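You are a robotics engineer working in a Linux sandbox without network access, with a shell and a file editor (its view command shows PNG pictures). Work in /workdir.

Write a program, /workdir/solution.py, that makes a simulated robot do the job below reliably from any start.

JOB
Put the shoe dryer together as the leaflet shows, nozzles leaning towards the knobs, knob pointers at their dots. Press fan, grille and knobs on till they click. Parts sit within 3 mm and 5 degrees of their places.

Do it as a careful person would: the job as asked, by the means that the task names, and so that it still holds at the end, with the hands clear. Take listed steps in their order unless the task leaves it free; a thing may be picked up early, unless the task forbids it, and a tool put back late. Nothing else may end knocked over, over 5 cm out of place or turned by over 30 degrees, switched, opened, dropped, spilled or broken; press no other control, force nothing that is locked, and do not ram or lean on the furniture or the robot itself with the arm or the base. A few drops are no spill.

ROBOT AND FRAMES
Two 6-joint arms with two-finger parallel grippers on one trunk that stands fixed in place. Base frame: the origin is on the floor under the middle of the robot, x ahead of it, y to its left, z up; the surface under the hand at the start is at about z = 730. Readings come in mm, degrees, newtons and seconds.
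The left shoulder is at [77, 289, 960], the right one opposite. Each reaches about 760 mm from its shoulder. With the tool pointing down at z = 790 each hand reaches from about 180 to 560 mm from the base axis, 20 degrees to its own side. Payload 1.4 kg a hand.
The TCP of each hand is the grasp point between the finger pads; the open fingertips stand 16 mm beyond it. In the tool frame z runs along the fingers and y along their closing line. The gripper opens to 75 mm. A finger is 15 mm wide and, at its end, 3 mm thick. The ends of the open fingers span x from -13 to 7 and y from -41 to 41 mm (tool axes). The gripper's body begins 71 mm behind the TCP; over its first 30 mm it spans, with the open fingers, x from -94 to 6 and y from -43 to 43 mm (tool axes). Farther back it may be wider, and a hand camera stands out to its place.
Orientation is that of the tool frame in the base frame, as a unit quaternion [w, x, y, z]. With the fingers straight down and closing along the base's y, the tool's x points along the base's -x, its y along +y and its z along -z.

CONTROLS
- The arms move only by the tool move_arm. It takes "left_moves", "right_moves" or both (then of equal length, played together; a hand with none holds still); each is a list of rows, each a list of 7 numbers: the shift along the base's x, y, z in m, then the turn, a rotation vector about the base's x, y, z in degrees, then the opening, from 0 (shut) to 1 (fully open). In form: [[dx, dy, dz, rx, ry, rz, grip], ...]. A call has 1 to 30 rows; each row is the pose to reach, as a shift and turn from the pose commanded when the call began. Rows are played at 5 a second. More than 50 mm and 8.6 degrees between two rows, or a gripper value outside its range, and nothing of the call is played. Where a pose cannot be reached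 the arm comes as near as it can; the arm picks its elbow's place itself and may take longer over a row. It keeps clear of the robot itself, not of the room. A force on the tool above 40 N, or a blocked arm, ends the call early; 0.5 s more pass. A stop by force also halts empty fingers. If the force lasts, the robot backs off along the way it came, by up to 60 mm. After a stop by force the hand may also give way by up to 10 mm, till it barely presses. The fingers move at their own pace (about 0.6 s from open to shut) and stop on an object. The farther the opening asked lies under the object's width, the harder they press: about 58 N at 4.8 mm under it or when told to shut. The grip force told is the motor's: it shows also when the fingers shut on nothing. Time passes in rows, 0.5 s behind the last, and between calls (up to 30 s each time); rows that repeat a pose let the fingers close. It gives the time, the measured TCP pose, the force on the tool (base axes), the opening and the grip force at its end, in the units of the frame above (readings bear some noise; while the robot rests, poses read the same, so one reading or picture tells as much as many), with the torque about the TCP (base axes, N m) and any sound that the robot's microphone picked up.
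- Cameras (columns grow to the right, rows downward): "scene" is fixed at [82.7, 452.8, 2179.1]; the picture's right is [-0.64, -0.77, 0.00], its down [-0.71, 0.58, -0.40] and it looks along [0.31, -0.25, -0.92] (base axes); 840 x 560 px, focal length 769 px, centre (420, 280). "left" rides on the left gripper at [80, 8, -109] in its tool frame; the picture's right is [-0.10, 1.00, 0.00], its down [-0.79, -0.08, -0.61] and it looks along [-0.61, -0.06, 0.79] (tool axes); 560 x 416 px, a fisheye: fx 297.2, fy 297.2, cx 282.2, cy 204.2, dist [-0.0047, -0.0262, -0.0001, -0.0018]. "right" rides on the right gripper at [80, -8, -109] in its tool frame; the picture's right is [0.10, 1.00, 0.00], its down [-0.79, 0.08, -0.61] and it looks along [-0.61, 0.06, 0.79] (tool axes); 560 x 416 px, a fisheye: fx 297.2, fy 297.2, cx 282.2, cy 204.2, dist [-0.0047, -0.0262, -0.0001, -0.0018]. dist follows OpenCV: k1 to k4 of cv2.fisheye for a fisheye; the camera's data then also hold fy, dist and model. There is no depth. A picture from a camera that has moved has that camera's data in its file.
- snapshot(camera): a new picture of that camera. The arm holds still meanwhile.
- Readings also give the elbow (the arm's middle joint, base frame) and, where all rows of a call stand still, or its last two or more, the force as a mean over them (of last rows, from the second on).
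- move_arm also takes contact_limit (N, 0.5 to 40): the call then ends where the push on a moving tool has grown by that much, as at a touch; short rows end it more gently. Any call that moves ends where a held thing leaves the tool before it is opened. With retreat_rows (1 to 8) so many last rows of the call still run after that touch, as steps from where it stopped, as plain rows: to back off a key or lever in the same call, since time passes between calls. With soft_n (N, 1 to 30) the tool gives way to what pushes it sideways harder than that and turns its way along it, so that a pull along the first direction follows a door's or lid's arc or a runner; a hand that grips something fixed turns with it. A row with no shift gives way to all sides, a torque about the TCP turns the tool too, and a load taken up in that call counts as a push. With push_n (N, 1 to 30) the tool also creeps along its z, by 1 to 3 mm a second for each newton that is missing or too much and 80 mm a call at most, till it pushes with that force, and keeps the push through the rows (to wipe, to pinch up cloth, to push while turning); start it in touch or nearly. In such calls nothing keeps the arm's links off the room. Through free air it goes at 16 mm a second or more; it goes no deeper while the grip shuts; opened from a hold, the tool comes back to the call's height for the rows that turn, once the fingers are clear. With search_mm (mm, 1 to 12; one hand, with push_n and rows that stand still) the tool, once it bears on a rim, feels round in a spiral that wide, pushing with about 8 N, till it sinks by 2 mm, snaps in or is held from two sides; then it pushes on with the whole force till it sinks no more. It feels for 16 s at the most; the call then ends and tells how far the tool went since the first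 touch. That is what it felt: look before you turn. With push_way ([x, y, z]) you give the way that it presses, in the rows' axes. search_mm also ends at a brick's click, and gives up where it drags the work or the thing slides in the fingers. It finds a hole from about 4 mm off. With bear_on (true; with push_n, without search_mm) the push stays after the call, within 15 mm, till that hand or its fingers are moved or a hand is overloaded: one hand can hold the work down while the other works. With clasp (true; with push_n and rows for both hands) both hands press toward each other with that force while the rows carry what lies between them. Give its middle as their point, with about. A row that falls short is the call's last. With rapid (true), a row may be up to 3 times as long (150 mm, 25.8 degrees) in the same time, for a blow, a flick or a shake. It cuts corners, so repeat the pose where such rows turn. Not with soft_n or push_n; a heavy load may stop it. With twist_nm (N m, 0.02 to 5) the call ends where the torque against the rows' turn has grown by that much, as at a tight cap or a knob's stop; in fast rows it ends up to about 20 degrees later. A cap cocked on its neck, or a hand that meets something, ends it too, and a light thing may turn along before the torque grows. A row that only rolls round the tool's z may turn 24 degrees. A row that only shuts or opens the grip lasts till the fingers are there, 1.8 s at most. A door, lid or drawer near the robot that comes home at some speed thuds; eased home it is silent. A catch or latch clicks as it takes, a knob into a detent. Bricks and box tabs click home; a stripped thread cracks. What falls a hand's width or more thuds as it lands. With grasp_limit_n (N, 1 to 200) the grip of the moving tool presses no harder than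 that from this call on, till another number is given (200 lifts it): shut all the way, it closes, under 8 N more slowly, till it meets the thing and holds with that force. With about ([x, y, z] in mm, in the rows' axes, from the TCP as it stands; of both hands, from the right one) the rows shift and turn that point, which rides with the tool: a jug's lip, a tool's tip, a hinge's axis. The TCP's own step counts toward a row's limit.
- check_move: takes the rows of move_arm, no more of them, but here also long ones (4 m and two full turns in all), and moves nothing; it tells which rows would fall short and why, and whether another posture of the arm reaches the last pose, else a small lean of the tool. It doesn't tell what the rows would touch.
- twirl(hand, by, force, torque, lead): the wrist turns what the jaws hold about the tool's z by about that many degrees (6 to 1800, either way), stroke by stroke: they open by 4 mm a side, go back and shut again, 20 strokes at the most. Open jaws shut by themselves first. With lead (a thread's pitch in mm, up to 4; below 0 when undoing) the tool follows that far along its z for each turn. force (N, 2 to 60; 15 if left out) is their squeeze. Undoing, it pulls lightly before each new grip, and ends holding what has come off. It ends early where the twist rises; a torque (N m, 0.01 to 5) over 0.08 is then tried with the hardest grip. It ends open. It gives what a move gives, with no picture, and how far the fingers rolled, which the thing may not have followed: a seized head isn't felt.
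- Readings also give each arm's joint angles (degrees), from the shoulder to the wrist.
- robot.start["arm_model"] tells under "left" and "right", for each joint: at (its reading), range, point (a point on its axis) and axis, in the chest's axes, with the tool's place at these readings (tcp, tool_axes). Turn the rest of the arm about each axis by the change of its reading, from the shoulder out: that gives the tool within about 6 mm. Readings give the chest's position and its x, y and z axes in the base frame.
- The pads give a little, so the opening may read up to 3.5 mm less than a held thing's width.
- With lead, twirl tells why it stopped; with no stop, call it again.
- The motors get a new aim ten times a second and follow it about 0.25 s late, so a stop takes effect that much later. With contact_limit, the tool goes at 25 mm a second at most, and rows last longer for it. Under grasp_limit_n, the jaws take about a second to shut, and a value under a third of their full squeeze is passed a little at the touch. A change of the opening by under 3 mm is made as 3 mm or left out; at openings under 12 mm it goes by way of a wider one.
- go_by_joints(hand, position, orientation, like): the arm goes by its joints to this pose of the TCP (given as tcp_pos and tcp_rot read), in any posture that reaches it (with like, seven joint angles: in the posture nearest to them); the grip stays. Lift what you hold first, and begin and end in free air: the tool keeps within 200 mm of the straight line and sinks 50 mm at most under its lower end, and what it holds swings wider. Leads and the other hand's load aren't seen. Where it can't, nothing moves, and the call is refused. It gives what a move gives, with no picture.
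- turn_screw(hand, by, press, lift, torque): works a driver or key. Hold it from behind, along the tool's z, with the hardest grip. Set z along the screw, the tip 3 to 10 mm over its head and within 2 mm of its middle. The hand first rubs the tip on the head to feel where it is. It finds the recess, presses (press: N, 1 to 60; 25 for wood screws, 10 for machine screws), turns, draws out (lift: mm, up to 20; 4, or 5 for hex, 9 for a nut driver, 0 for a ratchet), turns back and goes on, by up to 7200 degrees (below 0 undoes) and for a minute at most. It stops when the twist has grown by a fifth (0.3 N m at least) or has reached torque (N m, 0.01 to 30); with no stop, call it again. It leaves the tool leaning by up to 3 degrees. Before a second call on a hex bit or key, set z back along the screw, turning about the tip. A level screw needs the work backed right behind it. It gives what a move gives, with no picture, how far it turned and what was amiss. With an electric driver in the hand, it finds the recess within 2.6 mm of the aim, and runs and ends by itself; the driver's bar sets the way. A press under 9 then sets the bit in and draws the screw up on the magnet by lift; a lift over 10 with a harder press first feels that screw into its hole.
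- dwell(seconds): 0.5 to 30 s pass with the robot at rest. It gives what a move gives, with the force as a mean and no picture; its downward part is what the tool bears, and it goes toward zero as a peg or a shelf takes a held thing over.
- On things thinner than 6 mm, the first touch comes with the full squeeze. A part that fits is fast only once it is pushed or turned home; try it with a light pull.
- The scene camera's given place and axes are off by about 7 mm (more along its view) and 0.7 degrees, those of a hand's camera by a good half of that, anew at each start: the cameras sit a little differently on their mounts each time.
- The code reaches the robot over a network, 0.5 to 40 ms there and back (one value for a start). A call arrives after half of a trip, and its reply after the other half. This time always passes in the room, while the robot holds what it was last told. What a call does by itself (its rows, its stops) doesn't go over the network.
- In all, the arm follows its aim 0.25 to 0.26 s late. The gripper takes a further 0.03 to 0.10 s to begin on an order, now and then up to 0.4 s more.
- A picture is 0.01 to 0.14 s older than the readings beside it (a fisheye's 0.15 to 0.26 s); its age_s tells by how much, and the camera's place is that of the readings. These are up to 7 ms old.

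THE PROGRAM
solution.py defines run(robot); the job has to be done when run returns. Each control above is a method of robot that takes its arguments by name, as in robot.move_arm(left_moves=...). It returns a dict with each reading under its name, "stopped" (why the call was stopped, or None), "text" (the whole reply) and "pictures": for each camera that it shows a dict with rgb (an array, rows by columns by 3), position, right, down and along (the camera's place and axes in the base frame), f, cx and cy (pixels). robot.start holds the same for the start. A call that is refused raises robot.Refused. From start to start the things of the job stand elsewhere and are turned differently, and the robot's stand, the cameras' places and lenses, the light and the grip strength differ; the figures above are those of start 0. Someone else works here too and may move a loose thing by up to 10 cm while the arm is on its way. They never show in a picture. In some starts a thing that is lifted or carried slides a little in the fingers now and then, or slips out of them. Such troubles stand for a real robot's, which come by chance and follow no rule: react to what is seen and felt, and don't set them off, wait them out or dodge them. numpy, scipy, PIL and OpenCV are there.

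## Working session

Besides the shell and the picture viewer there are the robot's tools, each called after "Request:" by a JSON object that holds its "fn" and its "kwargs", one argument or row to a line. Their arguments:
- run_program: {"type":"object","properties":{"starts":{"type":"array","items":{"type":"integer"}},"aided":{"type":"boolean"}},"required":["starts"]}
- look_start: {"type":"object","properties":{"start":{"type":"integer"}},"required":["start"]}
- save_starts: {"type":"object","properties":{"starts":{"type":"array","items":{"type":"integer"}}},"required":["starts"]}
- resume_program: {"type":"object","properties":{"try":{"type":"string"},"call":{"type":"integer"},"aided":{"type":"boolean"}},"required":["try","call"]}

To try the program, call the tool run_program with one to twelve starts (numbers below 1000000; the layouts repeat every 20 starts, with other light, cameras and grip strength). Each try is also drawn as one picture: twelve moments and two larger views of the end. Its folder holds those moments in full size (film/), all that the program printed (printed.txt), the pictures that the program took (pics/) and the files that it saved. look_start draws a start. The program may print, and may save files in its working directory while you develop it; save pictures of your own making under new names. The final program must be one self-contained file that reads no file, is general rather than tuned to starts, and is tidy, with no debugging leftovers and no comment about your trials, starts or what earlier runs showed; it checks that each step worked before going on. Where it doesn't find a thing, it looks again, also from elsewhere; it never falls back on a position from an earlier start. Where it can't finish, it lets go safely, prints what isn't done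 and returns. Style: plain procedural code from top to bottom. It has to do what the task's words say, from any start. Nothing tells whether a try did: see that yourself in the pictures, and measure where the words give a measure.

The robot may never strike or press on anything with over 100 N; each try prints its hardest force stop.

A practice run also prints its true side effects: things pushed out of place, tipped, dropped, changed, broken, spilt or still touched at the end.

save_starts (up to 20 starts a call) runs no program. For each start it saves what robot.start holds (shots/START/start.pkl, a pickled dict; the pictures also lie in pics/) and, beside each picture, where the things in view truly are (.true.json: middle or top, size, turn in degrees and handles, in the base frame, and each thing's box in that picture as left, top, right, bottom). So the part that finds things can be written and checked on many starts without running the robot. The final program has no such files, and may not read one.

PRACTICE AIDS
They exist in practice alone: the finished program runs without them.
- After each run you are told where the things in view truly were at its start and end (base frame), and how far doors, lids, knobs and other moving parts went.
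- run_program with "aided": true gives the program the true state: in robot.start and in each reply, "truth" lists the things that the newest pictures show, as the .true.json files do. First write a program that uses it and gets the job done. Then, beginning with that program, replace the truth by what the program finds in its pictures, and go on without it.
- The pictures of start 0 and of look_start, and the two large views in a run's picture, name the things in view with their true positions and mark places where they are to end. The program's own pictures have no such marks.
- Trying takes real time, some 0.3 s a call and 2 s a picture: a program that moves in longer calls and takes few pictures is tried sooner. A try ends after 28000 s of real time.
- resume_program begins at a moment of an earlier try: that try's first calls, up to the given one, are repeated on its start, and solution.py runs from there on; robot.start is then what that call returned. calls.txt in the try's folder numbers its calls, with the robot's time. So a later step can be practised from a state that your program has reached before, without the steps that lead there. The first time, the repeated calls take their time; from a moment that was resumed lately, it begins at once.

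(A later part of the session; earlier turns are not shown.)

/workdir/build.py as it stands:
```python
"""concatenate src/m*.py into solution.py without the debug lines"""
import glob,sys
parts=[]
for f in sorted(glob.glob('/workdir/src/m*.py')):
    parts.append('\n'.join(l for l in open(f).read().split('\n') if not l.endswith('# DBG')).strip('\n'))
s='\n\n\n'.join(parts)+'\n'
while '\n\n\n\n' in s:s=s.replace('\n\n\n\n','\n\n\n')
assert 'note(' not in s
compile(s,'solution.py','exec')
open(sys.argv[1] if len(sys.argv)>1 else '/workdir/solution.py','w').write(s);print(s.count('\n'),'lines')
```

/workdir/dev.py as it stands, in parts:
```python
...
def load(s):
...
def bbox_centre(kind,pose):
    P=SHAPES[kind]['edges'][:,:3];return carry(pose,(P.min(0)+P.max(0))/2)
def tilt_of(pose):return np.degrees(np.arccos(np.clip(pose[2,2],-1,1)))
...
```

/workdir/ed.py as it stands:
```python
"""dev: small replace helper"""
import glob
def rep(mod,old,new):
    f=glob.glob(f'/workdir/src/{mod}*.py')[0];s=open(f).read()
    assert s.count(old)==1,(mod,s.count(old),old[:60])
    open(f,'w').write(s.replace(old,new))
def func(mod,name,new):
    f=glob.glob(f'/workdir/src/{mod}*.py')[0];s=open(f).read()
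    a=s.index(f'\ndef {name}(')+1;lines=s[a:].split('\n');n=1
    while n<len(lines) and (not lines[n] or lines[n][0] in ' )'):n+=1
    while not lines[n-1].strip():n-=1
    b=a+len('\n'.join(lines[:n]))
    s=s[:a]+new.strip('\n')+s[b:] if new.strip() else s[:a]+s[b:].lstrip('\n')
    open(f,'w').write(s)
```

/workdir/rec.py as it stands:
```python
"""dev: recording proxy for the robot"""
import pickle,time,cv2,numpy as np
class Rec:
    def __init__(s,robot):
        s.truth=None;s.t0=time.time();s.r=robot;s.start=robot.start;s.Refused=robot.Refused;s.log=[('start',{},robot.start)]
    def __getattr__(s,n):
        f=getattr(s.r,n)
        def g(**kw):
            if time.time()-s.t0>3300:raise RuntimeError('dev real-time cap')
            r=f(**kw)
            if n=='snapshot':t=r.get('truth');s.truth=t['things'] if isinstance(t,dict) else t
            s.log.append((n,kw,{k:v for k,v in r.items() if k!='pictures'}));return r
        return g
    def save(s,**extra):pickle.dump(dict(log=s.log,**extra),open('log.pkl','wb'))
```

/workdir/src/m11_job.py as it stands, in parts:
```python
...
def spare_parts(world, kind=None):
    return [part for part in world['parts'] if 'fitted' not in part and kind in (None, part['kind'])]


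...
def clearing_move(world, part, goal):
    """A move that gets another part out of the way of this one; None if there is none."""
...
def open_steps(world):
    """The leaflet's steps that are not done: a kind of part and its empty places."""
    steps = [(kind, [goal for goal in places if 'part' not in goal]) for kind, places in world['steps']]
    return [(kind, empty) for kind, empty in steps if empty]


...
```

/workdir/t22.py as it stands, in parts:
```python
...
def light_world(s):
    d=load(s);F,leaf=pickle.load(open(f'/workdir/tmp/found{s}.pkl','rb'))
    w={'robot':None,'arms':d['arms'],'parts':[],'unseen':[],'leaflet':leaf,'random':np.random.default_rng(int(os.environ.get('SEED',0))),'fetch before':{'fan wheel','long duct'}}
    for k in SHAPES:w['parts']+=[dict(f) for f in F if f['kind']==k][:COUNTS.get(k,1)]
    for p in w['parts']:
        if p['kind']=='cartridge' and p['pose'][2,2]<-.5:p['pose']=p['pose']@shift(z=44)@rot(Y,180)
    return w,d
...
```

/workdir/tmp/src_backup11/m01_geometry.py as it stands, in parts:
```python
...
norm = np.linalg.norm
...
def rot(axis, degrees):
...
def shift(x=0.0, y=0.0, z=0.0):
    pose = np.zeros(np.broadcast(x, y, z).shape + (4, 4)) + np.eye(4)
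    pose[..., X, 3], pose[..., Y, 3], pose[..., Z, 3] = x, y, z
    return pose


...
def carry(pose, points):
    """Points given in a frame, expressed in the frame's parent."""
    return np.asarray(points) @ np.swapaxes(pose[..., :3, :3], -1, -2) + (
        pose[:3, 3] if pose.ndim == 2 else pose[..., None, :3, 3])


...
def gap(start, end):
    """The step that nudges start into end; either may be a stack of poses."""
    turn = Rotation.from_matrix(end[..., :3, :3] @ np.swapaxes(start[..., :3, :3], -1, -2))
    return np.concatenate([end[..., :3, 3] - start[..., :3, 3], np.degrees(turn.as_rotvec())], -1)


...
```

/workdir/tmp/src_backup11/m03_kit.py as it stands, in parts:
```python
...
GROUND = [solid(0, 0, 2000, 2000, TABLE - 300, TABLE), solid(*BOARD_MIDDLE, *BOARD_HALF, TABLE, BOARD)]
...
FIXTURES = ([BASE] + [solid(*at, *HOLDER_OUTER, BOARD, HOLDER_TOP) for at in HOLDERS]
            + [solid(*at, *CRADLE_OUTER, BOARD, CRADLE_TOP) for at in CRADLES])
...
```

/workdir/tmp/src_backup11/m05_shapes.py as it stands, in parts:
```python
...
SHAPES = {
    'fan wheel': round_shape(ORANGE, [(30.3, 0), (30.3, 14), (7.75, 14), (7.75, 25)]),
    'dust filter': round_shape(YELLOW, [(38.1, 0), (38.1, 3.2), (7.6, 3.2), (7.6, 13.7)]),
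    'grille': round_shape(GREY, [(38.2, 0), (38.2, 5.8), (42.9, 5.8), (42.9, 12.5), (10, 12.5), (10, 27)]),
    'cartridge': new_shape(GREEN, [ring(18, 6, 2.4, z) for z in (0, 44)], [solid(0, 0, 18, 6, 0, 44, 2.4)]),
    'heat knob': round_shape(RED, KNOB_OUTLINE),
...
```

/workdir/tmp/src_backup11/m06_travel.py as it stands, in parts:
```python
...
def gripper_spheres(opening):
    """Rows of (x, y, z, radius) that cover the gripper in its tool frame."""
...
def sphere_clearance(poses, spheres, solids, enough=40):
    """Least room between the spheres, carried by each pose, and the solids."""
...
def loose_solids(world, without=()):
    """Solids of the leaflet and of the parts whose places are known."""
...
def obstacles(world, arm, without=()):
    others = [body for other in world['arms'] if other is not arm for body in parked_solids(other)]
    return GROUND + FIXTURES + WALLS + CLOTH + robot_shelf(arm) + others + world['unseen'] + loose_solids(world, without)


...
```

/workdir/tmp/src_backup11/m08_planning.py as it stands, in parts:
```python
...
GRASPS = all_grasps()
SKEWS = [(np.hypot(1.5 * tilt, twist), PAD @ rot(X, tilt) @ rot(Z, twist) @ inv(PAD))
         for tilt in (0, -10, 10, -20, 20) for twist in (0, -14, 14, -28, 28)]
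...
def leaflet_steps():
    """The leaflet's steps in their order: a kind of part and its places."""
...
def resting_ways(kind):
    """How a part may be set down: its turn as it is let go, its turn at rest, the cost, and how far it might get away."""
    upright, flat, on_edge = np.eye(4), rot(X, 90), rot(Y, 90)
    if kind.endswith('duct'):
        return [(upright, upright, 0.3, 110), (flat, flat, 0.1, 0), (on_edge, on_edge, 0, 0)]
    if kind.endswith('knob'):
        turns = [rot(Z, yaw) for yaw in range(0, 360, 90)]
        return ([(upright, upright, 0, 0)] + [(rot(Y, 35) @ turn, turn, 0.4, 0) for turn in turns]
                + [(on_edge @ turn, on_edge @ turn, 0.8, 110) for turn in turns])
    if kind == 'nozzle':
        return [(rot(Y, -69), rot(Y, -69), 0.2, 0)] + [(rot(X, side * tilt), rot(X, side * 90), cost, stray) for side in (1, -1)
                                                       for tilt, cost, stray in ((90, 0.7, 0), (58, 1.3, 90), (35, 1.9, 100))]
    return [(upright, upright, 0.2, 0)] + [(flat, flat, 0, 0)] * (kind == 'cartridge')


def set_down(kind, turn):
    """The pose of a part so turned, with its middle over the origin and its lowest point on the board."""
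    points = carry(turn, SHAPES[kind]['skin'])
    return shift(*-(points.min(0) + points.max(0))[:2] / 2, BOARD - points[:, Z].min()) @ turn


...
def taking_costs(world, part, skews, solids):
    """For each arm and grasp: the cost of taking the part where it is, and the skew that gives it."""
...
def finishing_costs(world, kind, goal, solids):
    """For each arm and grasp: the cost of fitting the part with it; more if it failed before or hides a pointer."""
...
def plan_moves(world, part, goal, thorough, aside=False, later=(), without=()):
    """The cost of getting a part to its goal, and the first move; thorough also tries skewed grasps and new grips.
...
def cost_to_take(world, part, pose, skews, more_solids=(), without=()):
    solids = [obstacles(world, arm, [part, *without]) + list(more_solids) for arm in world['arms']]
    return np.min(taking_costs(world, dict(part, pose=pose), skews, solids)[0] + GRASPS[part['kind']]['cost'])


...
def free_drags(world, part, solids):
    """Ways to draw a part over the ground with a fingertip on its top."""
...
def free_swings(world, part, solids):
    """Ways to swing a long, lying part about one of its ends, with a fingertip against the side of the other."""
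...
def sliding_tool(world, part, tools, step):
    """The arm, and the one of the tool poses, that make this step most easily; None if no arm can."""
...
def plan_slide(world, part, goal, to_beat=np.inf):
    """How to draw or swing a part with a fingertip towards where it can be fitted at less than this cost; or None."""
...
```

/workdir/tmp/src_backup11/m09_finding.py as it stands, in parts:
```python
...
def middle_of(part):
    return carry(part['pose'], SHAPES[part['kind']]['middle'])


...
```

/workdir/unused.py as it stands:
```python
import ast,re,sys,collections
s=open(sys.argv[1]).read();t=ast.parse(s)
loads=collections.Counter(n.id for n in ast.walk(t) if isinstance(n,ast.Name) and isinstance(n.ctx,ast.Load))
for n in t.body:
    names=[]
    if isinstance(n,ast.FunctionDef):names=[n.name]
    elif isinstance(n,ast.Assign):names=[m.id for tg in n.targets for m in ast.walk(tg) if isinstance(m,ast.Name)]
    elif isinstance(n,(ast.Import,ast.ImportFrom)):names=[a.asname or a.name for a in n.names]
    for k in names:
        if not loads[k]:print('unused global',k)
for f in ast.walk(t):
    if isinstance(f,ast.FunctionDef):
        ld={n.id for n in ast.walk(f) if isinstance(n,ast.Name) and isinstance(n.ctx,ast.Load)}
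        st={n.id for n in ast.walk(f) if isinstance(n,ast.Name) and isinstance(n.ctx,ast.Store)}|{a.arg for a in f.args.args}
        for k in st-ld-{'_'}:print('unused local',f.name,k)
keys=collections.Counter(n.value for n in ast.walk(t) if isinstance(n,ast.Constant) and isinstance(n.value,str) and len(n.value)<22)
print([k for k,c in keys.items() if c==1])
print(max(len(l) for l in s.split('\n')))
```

```bash
cd /workdir && cat > t93.py <<'E'
"""dry run from the state after a nozzle fell in front of the base in layout 2"""
from dev import *
import dev
from t22 import light_world
def state(x=-140,y=-117,turn=-6):
    w,d=light_world(2);w['time']=0;w['steps']=leaflet_steps();w['t0']=time.time()
    for a in w['arms']:a['held']=None
    A=max(spare_parts(w,'nozzle'),key=lambda p:middle_of(p)[0])
    for kind,places in w['steps']:
        for p,g in zip([p for p in spare_parts(w,kind) if p is not A],places):p['pose']=g['pose'];p['fitted']=True;g['part']=p
    m=bbox_centre('nozzle',A['pose']);A['pose']=shift(x,y,-34)@rot(Z,turn)@shift(*-m)@A['pose']
    return w,A
if __name__=='__main__':
    w,A=state();goal=open_steps(w)[0][1][0]
    P=carry(A['pose'],SHAPES['nozzle']['skin']);print(A['pose'].round(2),P.min(0),P.max(0),goal['pose'][:3,3]);t=time.time()
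    print('take',cost_to_take(w,A,A['pose'],SKEWS[:1]),cost_to_take(w,A,A['pose'],SKEWS),'plan',plan_moves(w,A,goal,True)[0],time.time()-t)
    solids=obstacles(w,w['arms'][0],[A]);t=time.time()
    slides=free_drags(w,A,solids)+free_swings(w,A,solids)
    print(len(slides),sorted({len(s['tools']) for s in slides}),time.time()-t)
    R=sorted([(cost_to_take(w,A,s['change']@A['pose'],SKEWS[:1])+norm(s['step'])/150,k) for k,s in enumerate(slides)])
    for c,k in R[:16]:
        s=slides[k];ways=[sliding_tool(w,A,s['tools'],share*s['step']) for share in (1,.35)]
        print(' ',s['press'],s['step'].round(),round(gap(np.eye(4),s['change'])[5]),round(c,1),[None if way is None else way[0]['name'] for way in ways],plan_moves(w,dict(A,pose=s['change']@A['pose']),goal,True,without=[A])[0] if np.isfinite(c) and any(x is not None for x in ways) else '',flush=True)
    print(time.time()-t)
E
OMP_NUM_THREADS=1 timeout 400 python3 t93.py
```

```text
[[  -0.53    0.1     0.84 -183.83]
 [   0.06    1.     -0.08 -112.8 ]
 [  -0.84    0.     -0.54  -22.61]
 [   0.      0.      0.      1.  ]] [-189.88 -139.89  -58.59] [-88.71 -96.06 -14.73] [-49. -98.  67.]
take 0.936786993175603 0.936786993175603 plan inf 5.554404020309448
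99 [641, 973, 1140, 1288, 1500] 0.8594987392425537
  0 [-14. -64.   0.] -50 0.7 ['right', 'right'] inf
  4 [-31.  26.   0.] 0 0.8 ['right', 'right'] inf
  4 [-35.  20.   0.] 0 0.8 ['right', 'right'] inf
  4 [-26.  31.   0.] 0 0.8 ['right', 'right'] inf
  0 [ -7. -54.   0.] -40 0.8 ['right', 'right'] inf
  0 [-22. -73.   0.] -60 0.8 ['right', 'right'] inf
  0 [24. 72.  0.] -60 0.8 ['right', 'right'] inf
  4 [-35. -20.   0.] 0 0.8 ['right', 'right'] inf
  4 [-38. -14.   0.] 0 0.8 ['right', 'right'] inf
  4 [-38.  14.   0.] 0 0.8 ['right', 'right'] inf
  0 [ -3. -43.   0.] -30 0.9 ['right', 'right'] inf
  4 [-31. -26.   0.] 0 0.9 ['right', 'right'] inf
  4 [-26. -31.   0.] 0 0.9 ['right', 'right'] inf
  4 [-39.  -7.   0.] 0 0.9 ['right', 'right'] inf
  4 [-39.   7.   0.] 0 0.9 ['right', 'right'] inf
  4 [-19.   7.   0.] 0 0.9 ['right', 'right'] inf
84.12771034240723
```

```bash
cd /workdir && cat > t94.py <<'E'
from t93 import *
w,A=state();goal=open_steps(w)[0][1][0];T=GRASPS['nozzle']
solids=[obstacles(w,a,[A]) for a in w['arms']]
fin=finishing_costs(w,'nozzle',goal,solids);tk,sk=taking_costs(w,A,SKEWS,solids)
def show(name,c,n=12):
    for k in range(2):
        I=np.flatnonzero(np.isfinite(c[k]));I=I[np.argsort(c[k][I])]
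        print(name,'lr'[k],len(I))
        for i in I[:n]:print('   ',i,c[k][i].round(1),'at',T['poses'][i][:3,3].round(),'z',T['poses'][i][:3,2].round(2),'x',T['poses'][i][:3,0].round(2),'y',T['poses'][i][:3,1].round(1),'w',T['width'][i].round())
show('finish',fin);show('take',tk)
orig=dev.cheapest_chain;log=[]
def cc(*a):
    r=orig(*a);log.append((round(float(r[0]),1),[int(c[2]) for c in r[1]]));return r
dev.cheapest_chain=cc
for seed in range(3):
    log.clear();print(plan_moves(w,A,goal,True)[0],len(log),log[:3],log[-4:])
E
OMP_NUM_THREADS=1 timeout 400 python3 t94.py
```

```text
finish l 92
    78 0.7 at [-16.   0.  58.] z [ 0.75  0.   -0.66] x [-0.66  0.   -0.75] y [0. 1. 0.] w 40.0
    363 0.7 at [-13.   0.  63.] z [ 0.78  0.   -0.63] x [-0.63  0.   -0.78] y [0. 1. 0.] w 40.0
    808 0.7 at [-28.  -0.  86.] z [ 0.53  0.   -0.85] x [ 0.85 -0.    0.53] y [-0. -1. -0.] w 40.0
    79 0.7 at [-17.   0.  57.] z [ 0.81  0.   -0.59] x [-0.59  0.   -0.81] y [0. 1. 0.] w 40.0
    362 0.7 at [-22.   0.  70.] z [ 0.78  0.   -0.63] x [-0.63  0.   -0.78] y [0. 1. 0.] w 41.0
    640 0.7 at [-24.   0.  75.] z [ 0.79  0.   -0.62] x [-0.62  0.   -0.79] y [0. 1. 0.] w 41.0
    809 0.7 at [-22.  -0.  76.] z [ 0.53  0.   -0.85] x [ 0.85 -0.    0.53] y [-0. -1. -0.] w 41.0
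    806 0.8 at [-30.  -0.  85.] z [ 0.6  0.  -0.8] x [ 0.8 -0.   0.6] y [-0. -1. -0.] w 40.0
    364 0.8 at [-23.   0.  69.] z [ 0.83  0.   -0.56] x [-0.56  0.   -0.83] y [0. 1. 0.] w 41.0
    365 0.8 at [-13.   0.  62.] z [ 0.83  0.   -0.56] x [-0.56  0.   -0.83] y [0. 1. 0.] w 40.0
    492 0.8 at [-17.  -0.  75.] z [ 0.52  0.   -0.86] x [ 0.86 -0.    0.52] y [-0. -1. -0.] w 41.0
    639 0.8 at [-33.   0.  82.] z [ 0.79  0.   -0.62] x [-0.62  0.   -0.79] y [0. 1. 0.] w 40.0
finish r 130
    625 0.1 at [-24.   0.  88.] z [ 0.29  0.   -0.96] x [-0.96  0.   -0.29] y [0. 1. 0.] w 40.0
    627 0.1 at [-25.   0.  88.] z [ 0.37  0.   -0.93] x [-0.93  0.   -0.37] y [0. 1. 0.] w 40.0
    628 0.1 at [-21.   0.  77.] z [ 0.37  0.   -0.93] x [-0.93  0.   -0.37] y [0. 1. 0.] w 41.0
    352 0.2 at [-16.   0.  75.] z [ 0.44  0.   -0.9 ] x [-0.9   0.   -0.44] y [0. 1. 0.] w 41.0
    629 0.2 at [-27.   0.  87.] z [ 0.45  0.   -0.89] x [-0.89  0.   -0.45] y [0. 1. 0.] w 40.0
    630 0.2 at [-21.   0.  77.] z [ 0.45  0.   -0.89] x [-0.89  0.   -0.45] y [0. 1. 0.] w 41.0
    623 0.2 at [-22.   0.  89.] z [ 0.21  0.   -0.98] x [-0.98  0.   -0.21] y [0. 1. 0.] w 40.0
    354 0.2 at [-17.   0.  75.] z [ 0.52  0.   -0.86] x [-0.86  0.   -0.52] y [0. 1. 0.] w 41.0
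    355 0.2 at [-11.   0.  64.] z [ 0.52  0.   -0.86] x [-0.86  0.   -0.52] y [0. 1. 0.] w 40.0
    74 0.2 at [-11.   0.  62.] z [ 0.48  0.   -0.87] x [-0.87  0.   -0.48] y [0. 1. 0.] w 40.0
    631 0.3 at [-28.   0.  86.] z [ 0.53  0.   -0.85] x [-0.85  0.   -0.53] y [0. 1. 0.] w 40.0
    632 0.3 at [-22.   0.  76.] z [ 0.53  0.   -0.85] x [-0.85  0.   -0.53] y [0. 1. 0.] w 41.0
take l 10
    1016 0.4 at [-15.   0.  -4.] z [0.77 0.   0.64] x [ 0.64  0.   -0.77] y [0. 1. 0.] w 29.0
    1014 0.7 at [-16.   0.  -3.] z [0.82 0.   0.57] x [ 0.57  0.   -0.82] y [0. 1. 0.] w 29.0
    1018 0.9 at [-13.   0.  -5.] z [0.71 0.   0.71] x [ 0.71  0.   -0.71] y [0. 1. 0.] w 29.0
    1015 1.0 at [-6.  0.  4.] z [0.82 0.   0.57] x [ 0.57  0.   -0.82] y [0. 1. 0.] w 35.0
    1012 1.0 at [-16.   0.  -1.] z [0.87 0.   0.5 ] x [ 0.5   0.   -0.87] y [0. 1. 0.] w 29.0
    1013 1.0 at [-6.  0.  5.] z [0.87 0.   0.5 ] x [ 0.5   0.   -0.87] y [0. 1. 0.] w 35.0
    1214 1.3 at [-15.   0.  17.] z [0.77 0.   0.64] x [ 0.64  0.   -0.77] y [0. 1. 0.] w 35.0
    1212 1.7 at [-16.   0.  18.] z [0.82 0.   0.57] x [ 0.57  0.   -0.82] y [0. 1. 0.] w 35.0
    1017 4.0 at [-5.  0.  4.] z [0.77 0.   0.64] x [ 0.64  0.   -0.77] y [0. 1. 0.] w 35.0
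    774 5.0 at [-35.   0.  62.] z [ 0.89 -0.    0.45] x [-0.45 -0.    0.89] y [-0. -1. -0.] w 40.0
take r 20
    1014 0.0 at [-16.   0.  -3.] z [0.82 0.   0.57] x [ 0.57  0.   -0.82] y [0. 1. 0.] w 29.0
    1016 0.1 at [-15.   0.  -4.] z [0.77 0.   0.64] x [ 0.64  0.   -0.77] y [0. 1. 0.] w 29.0
    1015 0.3 at [-6.  0.  4.] z [0.82 0.   0.57] x [ 0.57  0.   -0.82] y [0. 1. 0.] w 35.0
    1012 0.4 at [-16.   0.  -1.] z [0.87 0.   0.5 ] x [ 0.5   0.   -0.87] y [0. 1. 0.] w 29.0
    1013 0.4 at [-6.  0.  5.] z [0.87 0.   0.5 ] x [ 0.5   0.   -0.87] y [0. 1. 0.] w 35.0
    1018 0.6 at [-13.   0.  -5.] z [0.71 0.   0.71] x [ 0.71  0.   -0.71] y [0. 1. 0.] w 29.0
    1214 0.9 at [-15.   0.  17.] z [0.77 0.   0.64] x [ 0.64  0.   -0.77] y [0. 1. 0.] w 35.0
    1017 1.0 at [-5.  0.  4.] z [0.77 0.   0.64] x [ 0.64  0.   -0.77] y [0. 1. 0.] w 35.0
    1011 1.4 at [-6.  0.  5.] z [0.91 0.   0.42] x [ 0.42  0.   -0.91] y [0. 1. 0.] w 35.0
    1010 1.5 at [-17.   0.  -0.] z [0.91 0.   0.42] x [ 0.42  0.   -0.91] y [0. 1. 0.] w 29.0
    1212 1.6 at [-16.   0.  18.] z [0.82 0.   0.57] x [ 0.57  0.   -0.82] y [0. 1. 0.] w 35.0
    1210 3.3 at [-16.   0.  20.] z [0.87 0.   0.5 ] x [ 0.5   0.   -0.87] y [0. 1. 0.] w 35.0
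inf 1 [(inf, [0])] [(inf, [0])]
inf 1 [(inf, [0])] [(inf, [0])]
inf 1 [(inf, [0])] [(inf, [0])]
```

```bash
cd /workdir && cat > t95.py <<'E'
from dev import *
S=SHAPES['nozzle'];P=S['skin']
from scipy.spatial import ConvexHull
for name,c in (('skin',P.mean(0)),('inside',S['inside'].mean(0))):
    print(name,c)
    for roll in range(0,91,6):
        H=[(lambda R:(R[:3,:3]@c)[2]-carry(R,P)[:,2].min())(rot(X,roll)@rot(Y,p)) for p in range(95,150)]
        print(' ',roll,round(min(H),1),95+int(np.argmin(H)),'at123',round(H[28],1),end=';')
    print()
T=GRASPS['nozzle'];rock=set_down('nozzle',rot(Y,123))
can=(sphere_clearance(shift(-150,0)@rock@T['poses'],gripper_spheres(45),GROUND)>0)&((rock@T['poses'])[:,2,2]<-.6)&(np.abs(T['poses'][:,1,1])>.9)
print(can.sum(),'grasps of a rocker')
for pitch in (123,135,150):
  for roll in (45,50,55,60,65,70):
    put=shift(-60,0)@set_down('nozzle',rot(X,roll)@rot(Y,pitch))
    cl=np.array([sphere_clearance((put@T['poses'][i])[None],gripper_spheres(T['gape'][i]),GROUND)[0] for i in np.flatnonzero(can)])
    I=np.flatnonzero(can)[cl>1]
    print(pitch,roll,len(I),cl.max().round(1),[(int(i),int(T['width'][i]),float(c.round(1))) for i,c in zip(I,cl[cl>1])][:10])
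E
OMP_NUM_THREADS=1 timeout 400 python3 t95.py
```

```text
skin [-8.69  0.13 45.45]
  0 18.7 122 at123 18.9;  6 20.0 121 at123 20.1;  12 21.0 121 at123 21.2;  18 21.8 121 at123 22.1;  24 22.5 121 at123 22.8;  30 23.1 120 at123 23.5;  36 23.5 119 at123 24.0;  42 23.6 118 at123 24.1;  48 23.6 118 at123 24.2;  54 23.5 116 at123 24.0;  60 23.1 114 at123 23.8;  66 22.5 111 at123 23.3;  72 21.8 106 at123 22.8;  78 20.8 95 at123 22.1;  84 20.4 95 at123 21.4;  90 20.7 95 at123 20.7;
inside [-8.18 -0.32 46.65]
  0 17.7 122 at123 17.8;  6 18.9 122 at123 19.0;  12 19.9 121 at123 20.0;  18 20.7 121 at123 20.9;  24 21.3 121 at123 21.6;  30 22.0 120 at123 22.3;  36 22.4 119 at123 22.8;  42 22.5 119 at123 23.0;  48 22.6 118 at123 23.1;  54 22.5 116 at123 23.0;  60 22.2 114 at123 22.9;  66 21.7 111 at123 22.5;  72 21.1 106 at123 22.0;  78 20.2 95 at123 21.4;  84 19.9 95 at123 20.8;  90 20.3 110 at123 20.3;
378 grasps of a rocker
123 45 110 17.8 [(102, 37, 2.0), (104, 37, 2.3), (106, 37, 2.0), (108, 36, 1.7), (110, 36, 1.3), (168, 36, 1.5), (170, 36, 1.9), (172, 37, 2.3), (174, 37, 2.1), (176, 37, 1.8)]
123 50 89 15.3 [(1004, 29, 12.6), (1005, 35, 4.4), (1006, 29, 14.1), (1007, 35, 4.5), (1008, 29, 14.5), (1009, 35, 4.7), (1010, 29, 14.8), (1011, 35, 4.9), (1012, 29, 15.2), (1013, 35, 5.2)]
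123 55 82 12.6 [(1004, 29, 7.1), (1006, 29, 11.6), (1007, 35, 2.6), (1008, 29, 11.9), (1009, 35, 2.8), (1010, 29, 12.2), (1011, 35, 3.0), (1012, 29, 12.5), (1013, 35, 3.2), (1014, 29, 12.6)]
123 60 63 10.0 [(1004, 29, 1.2), (1006, 29, 7.1), (1008, 29, 9.4), (1010, 29, 9.6), (1011, 35, 1.1), (1012, 29, 9.9), (1013, 35, 1.3), (1014, 29, 10.0), (1015, 35, 1.4), (1016, 29, 9.8)]
123 65 37 7.3 [(1008, 29, 4.2), (1010, 29, 7.0), (1012, 29, 7.2), (1014, 29, 7.3), (1016, 29, 7.1), (1018, 29, 6.9), (1020, 29, 6.7), (1021, 29, 6.5), (1022, 29, 6.3), (1023, 29, 6.1)]
123 70 14 4.0 [(1012, 29, 2.4), (1014, 29, 4.0), (1016, 29, 3.8), (1018, 29, 3.5), (1020, 29, 2.9), (1021, 29, 2.2), (1022, 29, 1.2), (1047, 29, 2.9), (1049, 29, 4.0), (1051, 29, 3.8)]
135 45 149 24.2 [(98, 37, 1.1), (100, 37, 1.5), (102, 37, 3.0), (104, 37, 3.4), (106, 37, 3.8), (108, 36, 4.1), (110, 36, 4.0), (112, 36, 3.7), (114, 36, 3.3), (116, 36, 3.0)]
135 50 121 21.1 [(102, 37, 1.5), (104, 37, 1.8), (106, 37, 2.2), (108, 36, 2.5), (110, 36, 2.4), (112, 36, 2.1), (114, 36, 1.8), (116, 36, 1.5), (118, 36, 1.2), (162, 36, 1.3)]
135 55 85 18.0 [(1006, 29, 5.9), (1008, 29, 11.5), (1009, 35, 2.8), (1010, 29, 16.7), (1011, 35, 7.8), (1012, 29, 17.1), (1013, 35, 8.0), (1014, 29, 17.4), (1015, 35, 8.1), (1016, 29, 17.7)]
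135 60 79 14.7 [(1008, 29, 5.2), (1010, 29, 9.9), (1011, 35, 1.7), (1012, 29, 13.9), (1013, 35, 5.5), (1014, 29, 14.2), (1015, 35, 5.6), (1016, 29, 14.4), (1017, 35, 5.8), (1018, 29, 14.7)]
135 65 65 11.3 [(1010, 29, 2.8), (1012, 29, 6.7), (1014, 29, 10.3), (1015, 35, 2.6), (1016, 29, 11.1), (1017, 35, 3.3), (1018, 29, 11.3), (1019, 35, 3.5), (1020, 29, 11.1), (1021, 29, 11.0)]
135 70 25 7.3 [(1014, 29, 1.9), (1016, 29, 4.7), (1018, 29, 7.3), (1020, 29, 7.3), (1021, 29, 7.0), (1022, 29, 6.5), (1023, 29, 5.8), (1024, 29, 5.0), (1025, 29, 3.9), (1027, 29, 2.7)]
150 45 155 33.4 [(104, 37, 6.9), (106, 37, 7.3), (108, 36, 7.7), (110, 36, 8.1), (112, 36, 8.5), (114, 36, 8.8), (116, 36, 8.7), (118, 36, 8.4), (120, 36, 8.1), (122, 36, 7.7)]
150 50 137 29.5 [(104, 37, 2.2), (106, 37, 5.5), (108, 36, 5.9), (110, 36, 6.2), (112, 36, 6.6), (114, 36, 6.9), (116, 36, 6.7), (118, 36, 6.5), (120, 36, 6.2), (122, 36, 5.9)]
150 55 131 25.5 [(106, 37, 2.8), (108, 36, 3.9), (110, 36, 4.3), (112, 36, 4.6), (114, 36, 4.8), (116, 36, 4.7), (118, 36, 4.5), (120, 36, 4.2), (122, 36, 3.9), (124, 35, 3.7)]
150 60 120 21.2 [(108, 36, 1.7), (110, 36, 2.3), (112, 36, 2.5), (114, 36, 2.8), (116, 36, 2.7), (118, 36, 2.5), (120, 36, 2.2), (122, 36, 2.0), (124, 35, 1.8), (158, 36, 2.1)]
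150 65 80 17.0 [(1014, 29, 4.5), (1016, 29, 8.5), (1018, 29, 12.3), (1019, 35, 4.7), (1020, 29, 16.0), (1021, 29, 16.8), (1022, 29, 17.0), (1023, 29, 16.8), (1024, 29, 16.6), (1025, 29, 16.4)]
150 70 42 12.0 [(1018, 29, 3.5), (1020, 29, 6.5), (1021, 29, 9.3), (1022, 29, 12.0), (1023, 29, 11.9), (1024, 29, 11.6), (1025, 29, 11.1), (1026, 29, 4.4), (1027, 29, 10.5), (1028, 29, 3.8)]
```

```bash
cd /workdir && cat > tmp/e79.py <<'E'
from ed import *
rep('m08',"""        return [(rot(Y, -69), rot(Y, -69), 0.2, 0)] + [(rot(X, side * tilt), rot(X, side * 90), cost, stray) for side in (1, -1)
                                                       for tilt, cost, stray in ((90, 0.7, 0), (58, 1.3, 90), (35, 1.9, 100))]
""","""        on_face, on_back = rot(Y, -69), rot(Y, 128)
        onto_side = [(upright, 90, 0.7, 0), (upright, 58, 1.3, 90), (upright, 35, 1.9, 100), (on_back, 68, 1.6, 80)]
        return [(on_face, on_face, 0.2, 0)] + [(rot(X, side * roll) @ turn, rot(X, side * 90) @ turn, cost, stray)
                                               for turn, roll, cost, stray in onto_side for side in (1, -1)]
""")
E
PYTHONPATH=. python3 tmp/e79.py && cat > t96.py <<'E'
"""plans for a nozzle that fell at random places, on its back"""
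from t93 import *
rng=np.random.default_rng(int(sys.argv[1]))
cases=[(-140,-117,-6)]*(sys.argv[1]=='0')
while len(cases)<int(sys.argv[2]):
    x,y,turn=rng.uniform([-170,-380,0],[110,250,360]);w,A=state(x,y,turn)
    if sphere_clearance(shift(z=1)[None]@A['pose'],SHAPES['nozzle']['spheres'],FIXTURES)[0]>0:cases.append((x,y,turn))
for c in cases:
    w,A=state(*c);goal=open_steps(w)[0][1][0];t=time.time()
    cost,m=plan_moves(w,A,goal,True)
    print(np.round(c),round(float(cost),1),None if m is None else (m['skew'],[('lr'[k],round(float(s['pose'][2,2]),2),s['pose'][:2,3].round().tolist()) for k,_,s in m['chain']],m['checked'],m['width'].round()),round(time.time()-t),flush=True)
E
export OMP_NUM_THREADS=1; timeout 300 python3 t96.py 0 8 > tmp/a.txt & timeout 300 python3 t96.py 1 8 > tmp/b.txt; wait; cat tmp/a.txt tmp/b.txt; python3 - <<'E'
from dev import *
for s in range(20):
    F,leaf=pickle.load(open(f'/workdir/tmp/found{s}.pkl','rb'))
    print(s,[(middle_of(f).round().tolist(),round(tilt_of(f['pose']))) for f in [f for f in F if f['kind']=='nozzle'][:4] if tilt_of(f['pose'])>100])
E
cat full_run.py stub.py
```

```text
[-140 -117   -6] 9.5 (np.float64(0.0), [('r', -0.23, [-62.0, -341.0]), ('r', 1.0, [-49.0, -98.0])], 89, np.float64(29.0)) 27
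[-165.  132.  329.] inf None 30
[-121.  164.  195.] 7.2 (np.float64(15.0), [('l', 0.0, [-135.0, 223.0]), ('r', 1.0, [-49.0, -98.0])], 44, np.float64(21.0)) 16
[-135.   42.  233.] inf None 32
[-146.  145.  283.] 8.4 (np.float64(14.0), [('r', -0.23, [-62.0, -341.0]), ('r', 1.0, [-49.0, -98.0])], 111, np.float64(29.0)) 35
[-103.  172.   21.] inf None 32
[ -76. -285.  162.] 7.8 (np.float64(0.0), [('r', -0.23, [-62.0, -341.0]), ('r', 1.0, [-49.0, -98.0])], 73, np.float64(29.0)) 20
[-114.  214.  131.] inf None 31
[-162.   95.  194.] 7.9 (np.float64(20.518284528683193), [('l', 0.0, [-135.0, 223.0]), ('r', 1.0, [-49.0, -98.0])], 18, np.float64(21.0)) 9
[-113. -215.  270.] 8.4 (np.float64(14.0), [('r', -0.23, [-62.0, -341.0]), ('r', 1.0, [-49.0, -98.0])], 119, np.float64(29.0)) 35
[ -92. -279.  349.] 9.1 (np.float64(0.0), [('r', -0.23, [-62.0, -341.0]), ('r', 1.0, [-49.0, -98.0])], 80, np.float64(29.0)) 22
[-159.  -47.  165.] inf None 31
[-153.   24.  307.] inf None 33
[-129.  136.  246.] 8.2 (np.float64(0.0), [('r', -0.23, [-62.0, -341.0]), ('r', 1.0, [-49.0, -98.0])], 105, np.float64(29.0)) 31
[  50. -259.  289.] 8.4 (np.float64(0.0), [('r', -0.23, [-62.0, -341.0]), ('r', 1.0, [-49.0, -98.0])], 87, np.float64(29.0)) 25
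[-116. -329.  308.] inf None 31
0 []
1 []
2 [([200.0, -222.0, -52.0], 123)]
3 []
4 []
5 []
6 []
7 []
8 []
9 []
10 []
11 []
12 [([246.0, -320.0, -52.0], 123)]
13 []
14 []
15 []
16 []
17 []
18 []
19 []
import sys,traceback
sys.path.insert(0,'/workdir')
import dev
from dev import *
from rec import Rec
def run(robot):
    r=Rec(robot);made=[]
    orig=dev.new_world
    def nw(rb):
        w=orig(rb);w['t0']=time.time();made.append(w);CUR.append(w);return w
    dev.new_world=nw;dev.TIME_ALLOWED=3200
    try:dev.run(r)
    except Exception:print(traceback.format_exc()[-700:])
    finally:
        save_tiles();r.save();w=made[0];print(len(r.log),'calls',round(time.time()-w['t0']),'s')
        pickle.dump({k:v for k,v in w.items() if k!='robot'},open('world.pkl','wb'))
import sys;sys.path.insert(0,"/workdir")
from full_run import run
```

```bash
cd /workdir && cat > tmp/e80.py <<'E'
from ed import *
rep('m08',"""        on_face, on_back = rot(Y, -69), rot(Y, 128)
        onto_side = [(upright, 90, 0.7, 0), (upright, 58, 1.3, 90), (upright, 35, 1.9, 100), (on_back, 68, 1.6, 80)]
        return [(on_face, on_face, 0.2, 0)] + [(rot(X, side * roll) @ turn, rot(X, side * 90) @ turn, cost, stray)
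                                               for turn, roll, cost, stray in onto_side for side in (1, -1)]
""","""        on_face, on_back = rot(Y, -69), rot(Y, 123)
        return ([(on_face, on_face, 0.2, 0), (on_back, on_back, 0.7, 0)]
                + [(rot(X, side * tilt), rot(X, side * 90), cost, stray) for side in (1, -1)
                   for tilt, cost, stray in ((90, 0.7, 0), (58, 1.3, 90), (35, 1.9, 100))])
""")
E
PYTHONPATH=. python3 tmp/e80.py; sed -i "s/m\['checked'\],m\['width'\].round())/m['checked'],float(m['width'].round()),[round(GRASPS['nozzle']['slant'][g]*90) for _,g,_ in m['chain']])/; s/(m\['skew'\],/(round(m['skew']),/" t96.py
export OMP_NUM_THREADS=1; timeout 300 python3 t96.py 0 8 > tmp/a.txt & timeout 300 python3 t96.py 1 8 > tmp/b.txt; wait; cat tmp/a.txt tmp/b.txt
```

```text
[-140 -117   -6] 8.0 (0, [('r', -0.54, [-92.0, -287.0]), ('r', 1.0, [-49.0, -98.0])], 43, 29.0, [125, 77]) 15
[-165.  132.  329.] 8.2 (0, [('r', -0.54, [-92.0, -287.0]), ('r', 1.0, [-49.0, -98.0])], 45, 35.0, [125, 77]) 15
[-121.  164.  195.] 7.0 (15, [('l', 0.0, [-133.0, 222.0]), ('r', 1.0, [-49.0, -98.0])], 47, 21.0, [115, 61]) 17
[-135.   42.  233.] 9.5 (21, [('r', -0.54, [-92.0, -287.0]), ('r', 1.0, [-49.0, -98.0])], 90, 40.0, [122, 77]) 26
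[-146.  145.  283.] 7.6 (0, [('r', -0.54, [-92.0, -287.0]), ('r', 1.0, [-49.0, -98.0])], 59, 29.0, [100, 77]) 21
[-103.  172.   21.] 7.8 (0, [('r', -0.54, [-92.0, -287.0]), ('r', 1.0, [-49.0, -98.0])], 55, 36.0, [120, 77]) 19
[ -76. -285.  162.] 7.3 (0, [('r', -0.54, [-92.0, -287.0]), ('r', 1.0, [-49.0, -98.0])], 53, 29.0, [100, 77]) 18
[-114.  214.  131.] 8.1 (0, [('r', -0.54, [-92.0, -287.0]), ('r', 1.0, [-49.0, -98.0])], 81, 41.0, [127, 77]) 24
[-162.   95.  194.] 7.7 (21, [('l', 0.0, [-133.0, 222.0]), ('r', 1.0, [-49.0, -98.0])], 33, 21.0, [120, 61]) 12
[-113. -215.  270.] 7.3 (0, [('r', -0.54, [-92.0, -287.0]), ('r', 1.0, [-49.0, -98.0])], 64, 36.0, [105, 77]) 22
[ -92. -279.  349.] 7.3 (0, [('r', -0.54, [-92.0, -287.0]), ('r', 1.0, [-49.0, -98.0])], 54, 36.0, [105, 77]) 19
[-159.  -47.  165.] 8.3 (0, [('r', -0.54, [-92.0, -287.0]), ('r', 1.0, [-49.0, -98.0])], 54, 40.0, [127, 77]) 18
[-153.   24.  307.] 8.3 (15, [('r', -0.54, [-92.0, -287.0]), ('r', 1.0, [-49.0, -98.0])], 86, 35.0, [115, 77]) 26
[-129.  136.  246.] 7.3 (0, [('r', -0.54, [-92.0, -287.0]), ('r', 1.0, [-49.0, -98.0])], 60, 29.0, [115, 77]) 20
[  50. -259.  289.] 7.5 (0, [('r', -0.54, [-92.0, -287.0]), ('r', 1.0, [-49.0, -98.0])], 63, 30.0, [100, 77]) 21
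[-116. -329.  308.] 7.3 (0, [('r', -0.54, [-92.0, -287.0]), ('r', 1.0, [-49.0, -98.0])], 59, 36.0, [105, 77]) 19
```

```bash
cd /workdir && cat > t97.py <<'E'
"""plans for parts that fell at random places on the board: seed seconds [kinds]"""
from dev import *
import dev
from t22 import light_world
import copy
rng=np.random.default_rng(int(sys.argv[1]));t0=time.time()
WAYS={'nozzle':{'face':rot(Y,-69),'side':rot(X,90),'side2':rot(X,-90),'back':rot(Y,123)},
      'long duct':{'flat':rot(X,90),'edge':rot(Y,90)},'short duct':{'flat':rot(X,90),'edge':rot(Y,90),'head':rot(X,180)},
      'cartridge':{'flat':rot(X,90),'edge':rot(Y,90)},'heat knob':{'side':rot(Y,90),'side2':rot(X,90),'head':rot(X,180),'up':np.eye(4)},
      'fan wheel':{'up':np.eye(4)},'grille':{'up':np.eye(4)}}
CASES=[(k,n) for k in WAYS for n in WAYS[k] if len(sys.argv)<4 or k+':'+n in sys.argv[3].split(',')]
W={s:light_world(s)[0] for s in (2,12,9,5,10,11)}
def case(s,kind,name,x,y,turn):
    w=copy.deepcopy(W[s]);w['time']=0;w['steps']=leaflet_steps();w['t0']=time.time()
    for a in w['arms']:a['held']=None
    A=spare_parts(w,kind)[0]
    for k,places in w['steps']:
        for p,g in zip([p for p in spare_parts(w,k) if p is not A],places):p['pose']=g['pose'];p['fitted']=True;g['part']=p
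        if k==kind:break
    A['pose']=shift(x,y)@rot(Z,turn)@set_down(kind,WAYS[kind][name])
    return w,A,open_steps(w)[0][1][0]
if __name__=='__main__':
  n=int(sys.argv[1])*9
  while time.time()-t0<float(sys.argv[2]):
    kind,name=CASES[n%len(CASES)];n+=1;s=int(rng.choice(list(W)))
    while True:
        x,y,turn=np.round(rng.uniform([-175,-330,0],[110,330,360]));w,A,goal=case(s,kind,name,x,y,turn)
        if sphere_clearance(shift(z=1)[None]@A['pose'],SHAPES[kind]['spheres'],FIXTURES+loose_solids(w,[A]))[0]>0:break
    t=time.time();cost,m=plan_moves(w,A,goal,False)
    if m is None:cost,m=plan_moves(w,A,goal,True)
    how='plan'
    if m is None:how='slide' if plan_slide(w,A,goal) else 'clear' if clearing_move(w,A,goal) else 'DEAD'
    print(how,(s,kind,name,int(x),int(y),int(turn)),round(float(cost),1),None if m is None else (round(m['skew']),len(m['chain']),m['checked']),round(time.time()-t),flush=True)
E
export OMP_NUM_THREADS=1; timeout 560 python3 t97.py 0 480 > tmp/a.txt 2>&1 & timeout 560 python3 t97.py 1 480 > tmp/b.txt 2>&1; wait; cat tmp/a.txt tmp/b.txt | cut -d' ' -f1 | sort | uniq -c; cat tmp/a.txt tmp/b.txt | grep -v "^plan"; cat tmp/a.txt tmp/b.txt | grep "^plan" | awk '{print $(NF-4)}' | sort -n | tr '\n' ' '
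```

```text
      2 clear
     25 plan
      4 slide
slide (9, 'cartridge', 'flat', 90, -286, 303) inf None 30
clear (5, 'cartridge', 'edge', -57, 210, 226) inf None 44
slide (2, 'heat knob', 'side', 98, -86, 199) inf None 44
slide (5, 'cartridge', 'flat', -170, 53, 69) inf None 28
slide (9, 'heat knob', 'side2', 32, -275, 127) inf None 22
clear (5, 'heat knob', 'head', -53, -303, 70) inf None 164
1.6 2.1 2.2 2.6 2.8 2.9 3.1 3.3 3.3 3.4 3.6 3.9 4.4 4.5 4.6 5.2 5.3 5.3 6.0 6.3 6.3 6.5 8.5 8.6 8.9 
```

```bash
cd /workdir && export OMP_NUM_THREADS=1; timeout 400 python3 t39.py 12 > tmp/dry_a.txt 2>&1 & OMP_NUM_THREADS=1 timeout 400 python3 t39.py 2 > tmp/dry_b.txt 2>&1; wait; cd /workdir; cat tmp/dry_a.txt tmp/dry_b.txt; python3 build.py && python3 unused.py solution.py && diff tmp/built_039.py solution.py; cp solution.py tmp/built_040.py; mkdir -p tmp/src_backup12 && cp src/*.py tmp/src_backup12/
```

```text
12 [549. -59.] EARLY lo:rs28/75> EARLY SLIDE4:l[-23.9 65.8] EARLY SLIDE4:l[-15.6 88.6] EARLY no:rs21> fa:r du:r gr:r ca:l/55 ca:l> ca:r he:r ti:r lo:l/105> lo:l/50 lo:r lo:l lo:l/90 sh:l/140> sh:r/60 sh:l/130> sh:r/55 no:r/150> no:r> no:l/55 no:rs15 no:r/85 no:r/58   108
2 [399. -59.] EARLY SLIDE4:r[25.7 30.6] fa:r du:r gr:r ca:l ca:l he:r ti:l lo:l lo:l/115> lo:r/60 lo:l/120> lo:r/50 lo:l/120> lo:r/50 sh:l sh:r no:r/140> no:r/85 no:r no:r no:r   80
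2533 lines
['left', 'heard: (.*)', 'ni,nij->nj', 'position', 'out of reach', '_joint angles', '_tcp_rot', '_gripper_width', 'down', 'along', 'A move was refused:', 'ij', 'Not fitted: ', '_mean force', 'f', 'fy', 'cx', 'cy', '_tcp_pos', '_ft_force', ', ', '_moves', 'constant']
133
1551,1552c1551,1554
<         return [(rot(Y, -69), rot(Y, -69), 0.2, 0)] + [(rot(X, side * tilt), rot(X, side * 90), cost, stray) for side in (1, -1)
<                                                        for tilt, cost, stray in ((90, 0.7, 0), (58, 1.3, 90), (35, 1.9, 100))]
---
>         on_face, on_back = rot(Y, -69), rot(Y, 123)
>         return ([(on_face, on_face, 0.2, 0), (on_back, on_back, 0.7, 0)]
>                 + [(rot(X, side * tilt), rot(X, side * 90), cost, stray) for side in (1, -1)
>                    for tilt, cost, stray in ((90, 0.7, 0), (58, 1.3, 90), (35, 1.9, 100))])
```

```bash
cd /workdir && sed -i 's/(on_back, on_back, 0.7, 0)/(on_back, on_back, 1.9, 0)/' src/m08_planning.py; export OMP_NUM_THREADS=1; timeout 400 python3 t39.py 12 > tmp/dry_a.txt 2>&1 & (timeout 400 python3 t39.py 2 > tmp/dry_b.txt 2>&1; timeout 100 python3 t96.py 0 4 > tmp/a.txt); wait; cat tmp/dry_a.txt tmp/dry_b.txt tmp/a.txt
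```

```text
12 [549. -59.] EARLY lo:rs28/75> EARLY SLIDE4:l[-23.9 65.8] EARLY SLIDE4:l[-15.6 88.6] EARLY no:rs21> fa:r du:r gr:r ca:l/55 ca:l> ca:r he:r ti:r lo:l/105> lo:l/50 lo:r lo:l lo:l/90 sh:l/140> sh:r/60 sh:l/130> sh:r/55 no:rs15/135> no:r/58 no:rs15 no:rs14> no:r no:r/58   106
2 [399. -59.] EARLY SLIDE4:r[25.7 30.6] fa:r du:r gr:r ca:l ca:l he:r ti:l lo:l lo:l/115> lo:r/60 lo:l/120> lo:r/50 lo:l/120> lo:r/50 sh:l sh:r no:r/140> no:r/85 no:r no:r no:r   81
[-140 -117   -6] 9.2 (0, [('r', -0.54, [-92.0, -287.0]), ('r', 1.0, [-49.0, -98.0])], 43, 29.0, [125, 77]) 14
[-165.  132.  329.] 9.4 (0, [('r', -0.54, [-92.0, -287.0]), ('r', 1.0, [-49.0, -98.0])], 45, 35.0, [125, 77]) 15
[-121.  164.  195.] 7.0 (15, [('l', 0.0, [-133.0, 222.0]), ('r', 1.0, [-49.0, -98.0])], 15, 21.0, [115, 61]) 8
[-135.   42.  233.] 10.7 (21, [('r', -0.54, [-92.0, -287.0]), ('r', 1.0, [-49.0, -98.0])], 87, 40.0, [122, 77]) 24
```

```bash
cd /workdir && python3 build.py && python3 unused.py solution.py >/dev/null && cp solution.py tmp/built_040.py && cp src/*.py tmp/src_backup12/ && grep -n "on_back" solution.py
```

```text
2533 lines
1551:        on_face, on_back = rot(Y, -69), rot(Y, 123)
1552:        return ([(on_face, on_face, 0.2, 0), (on_back, on_back, 1.9, 0)]
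```

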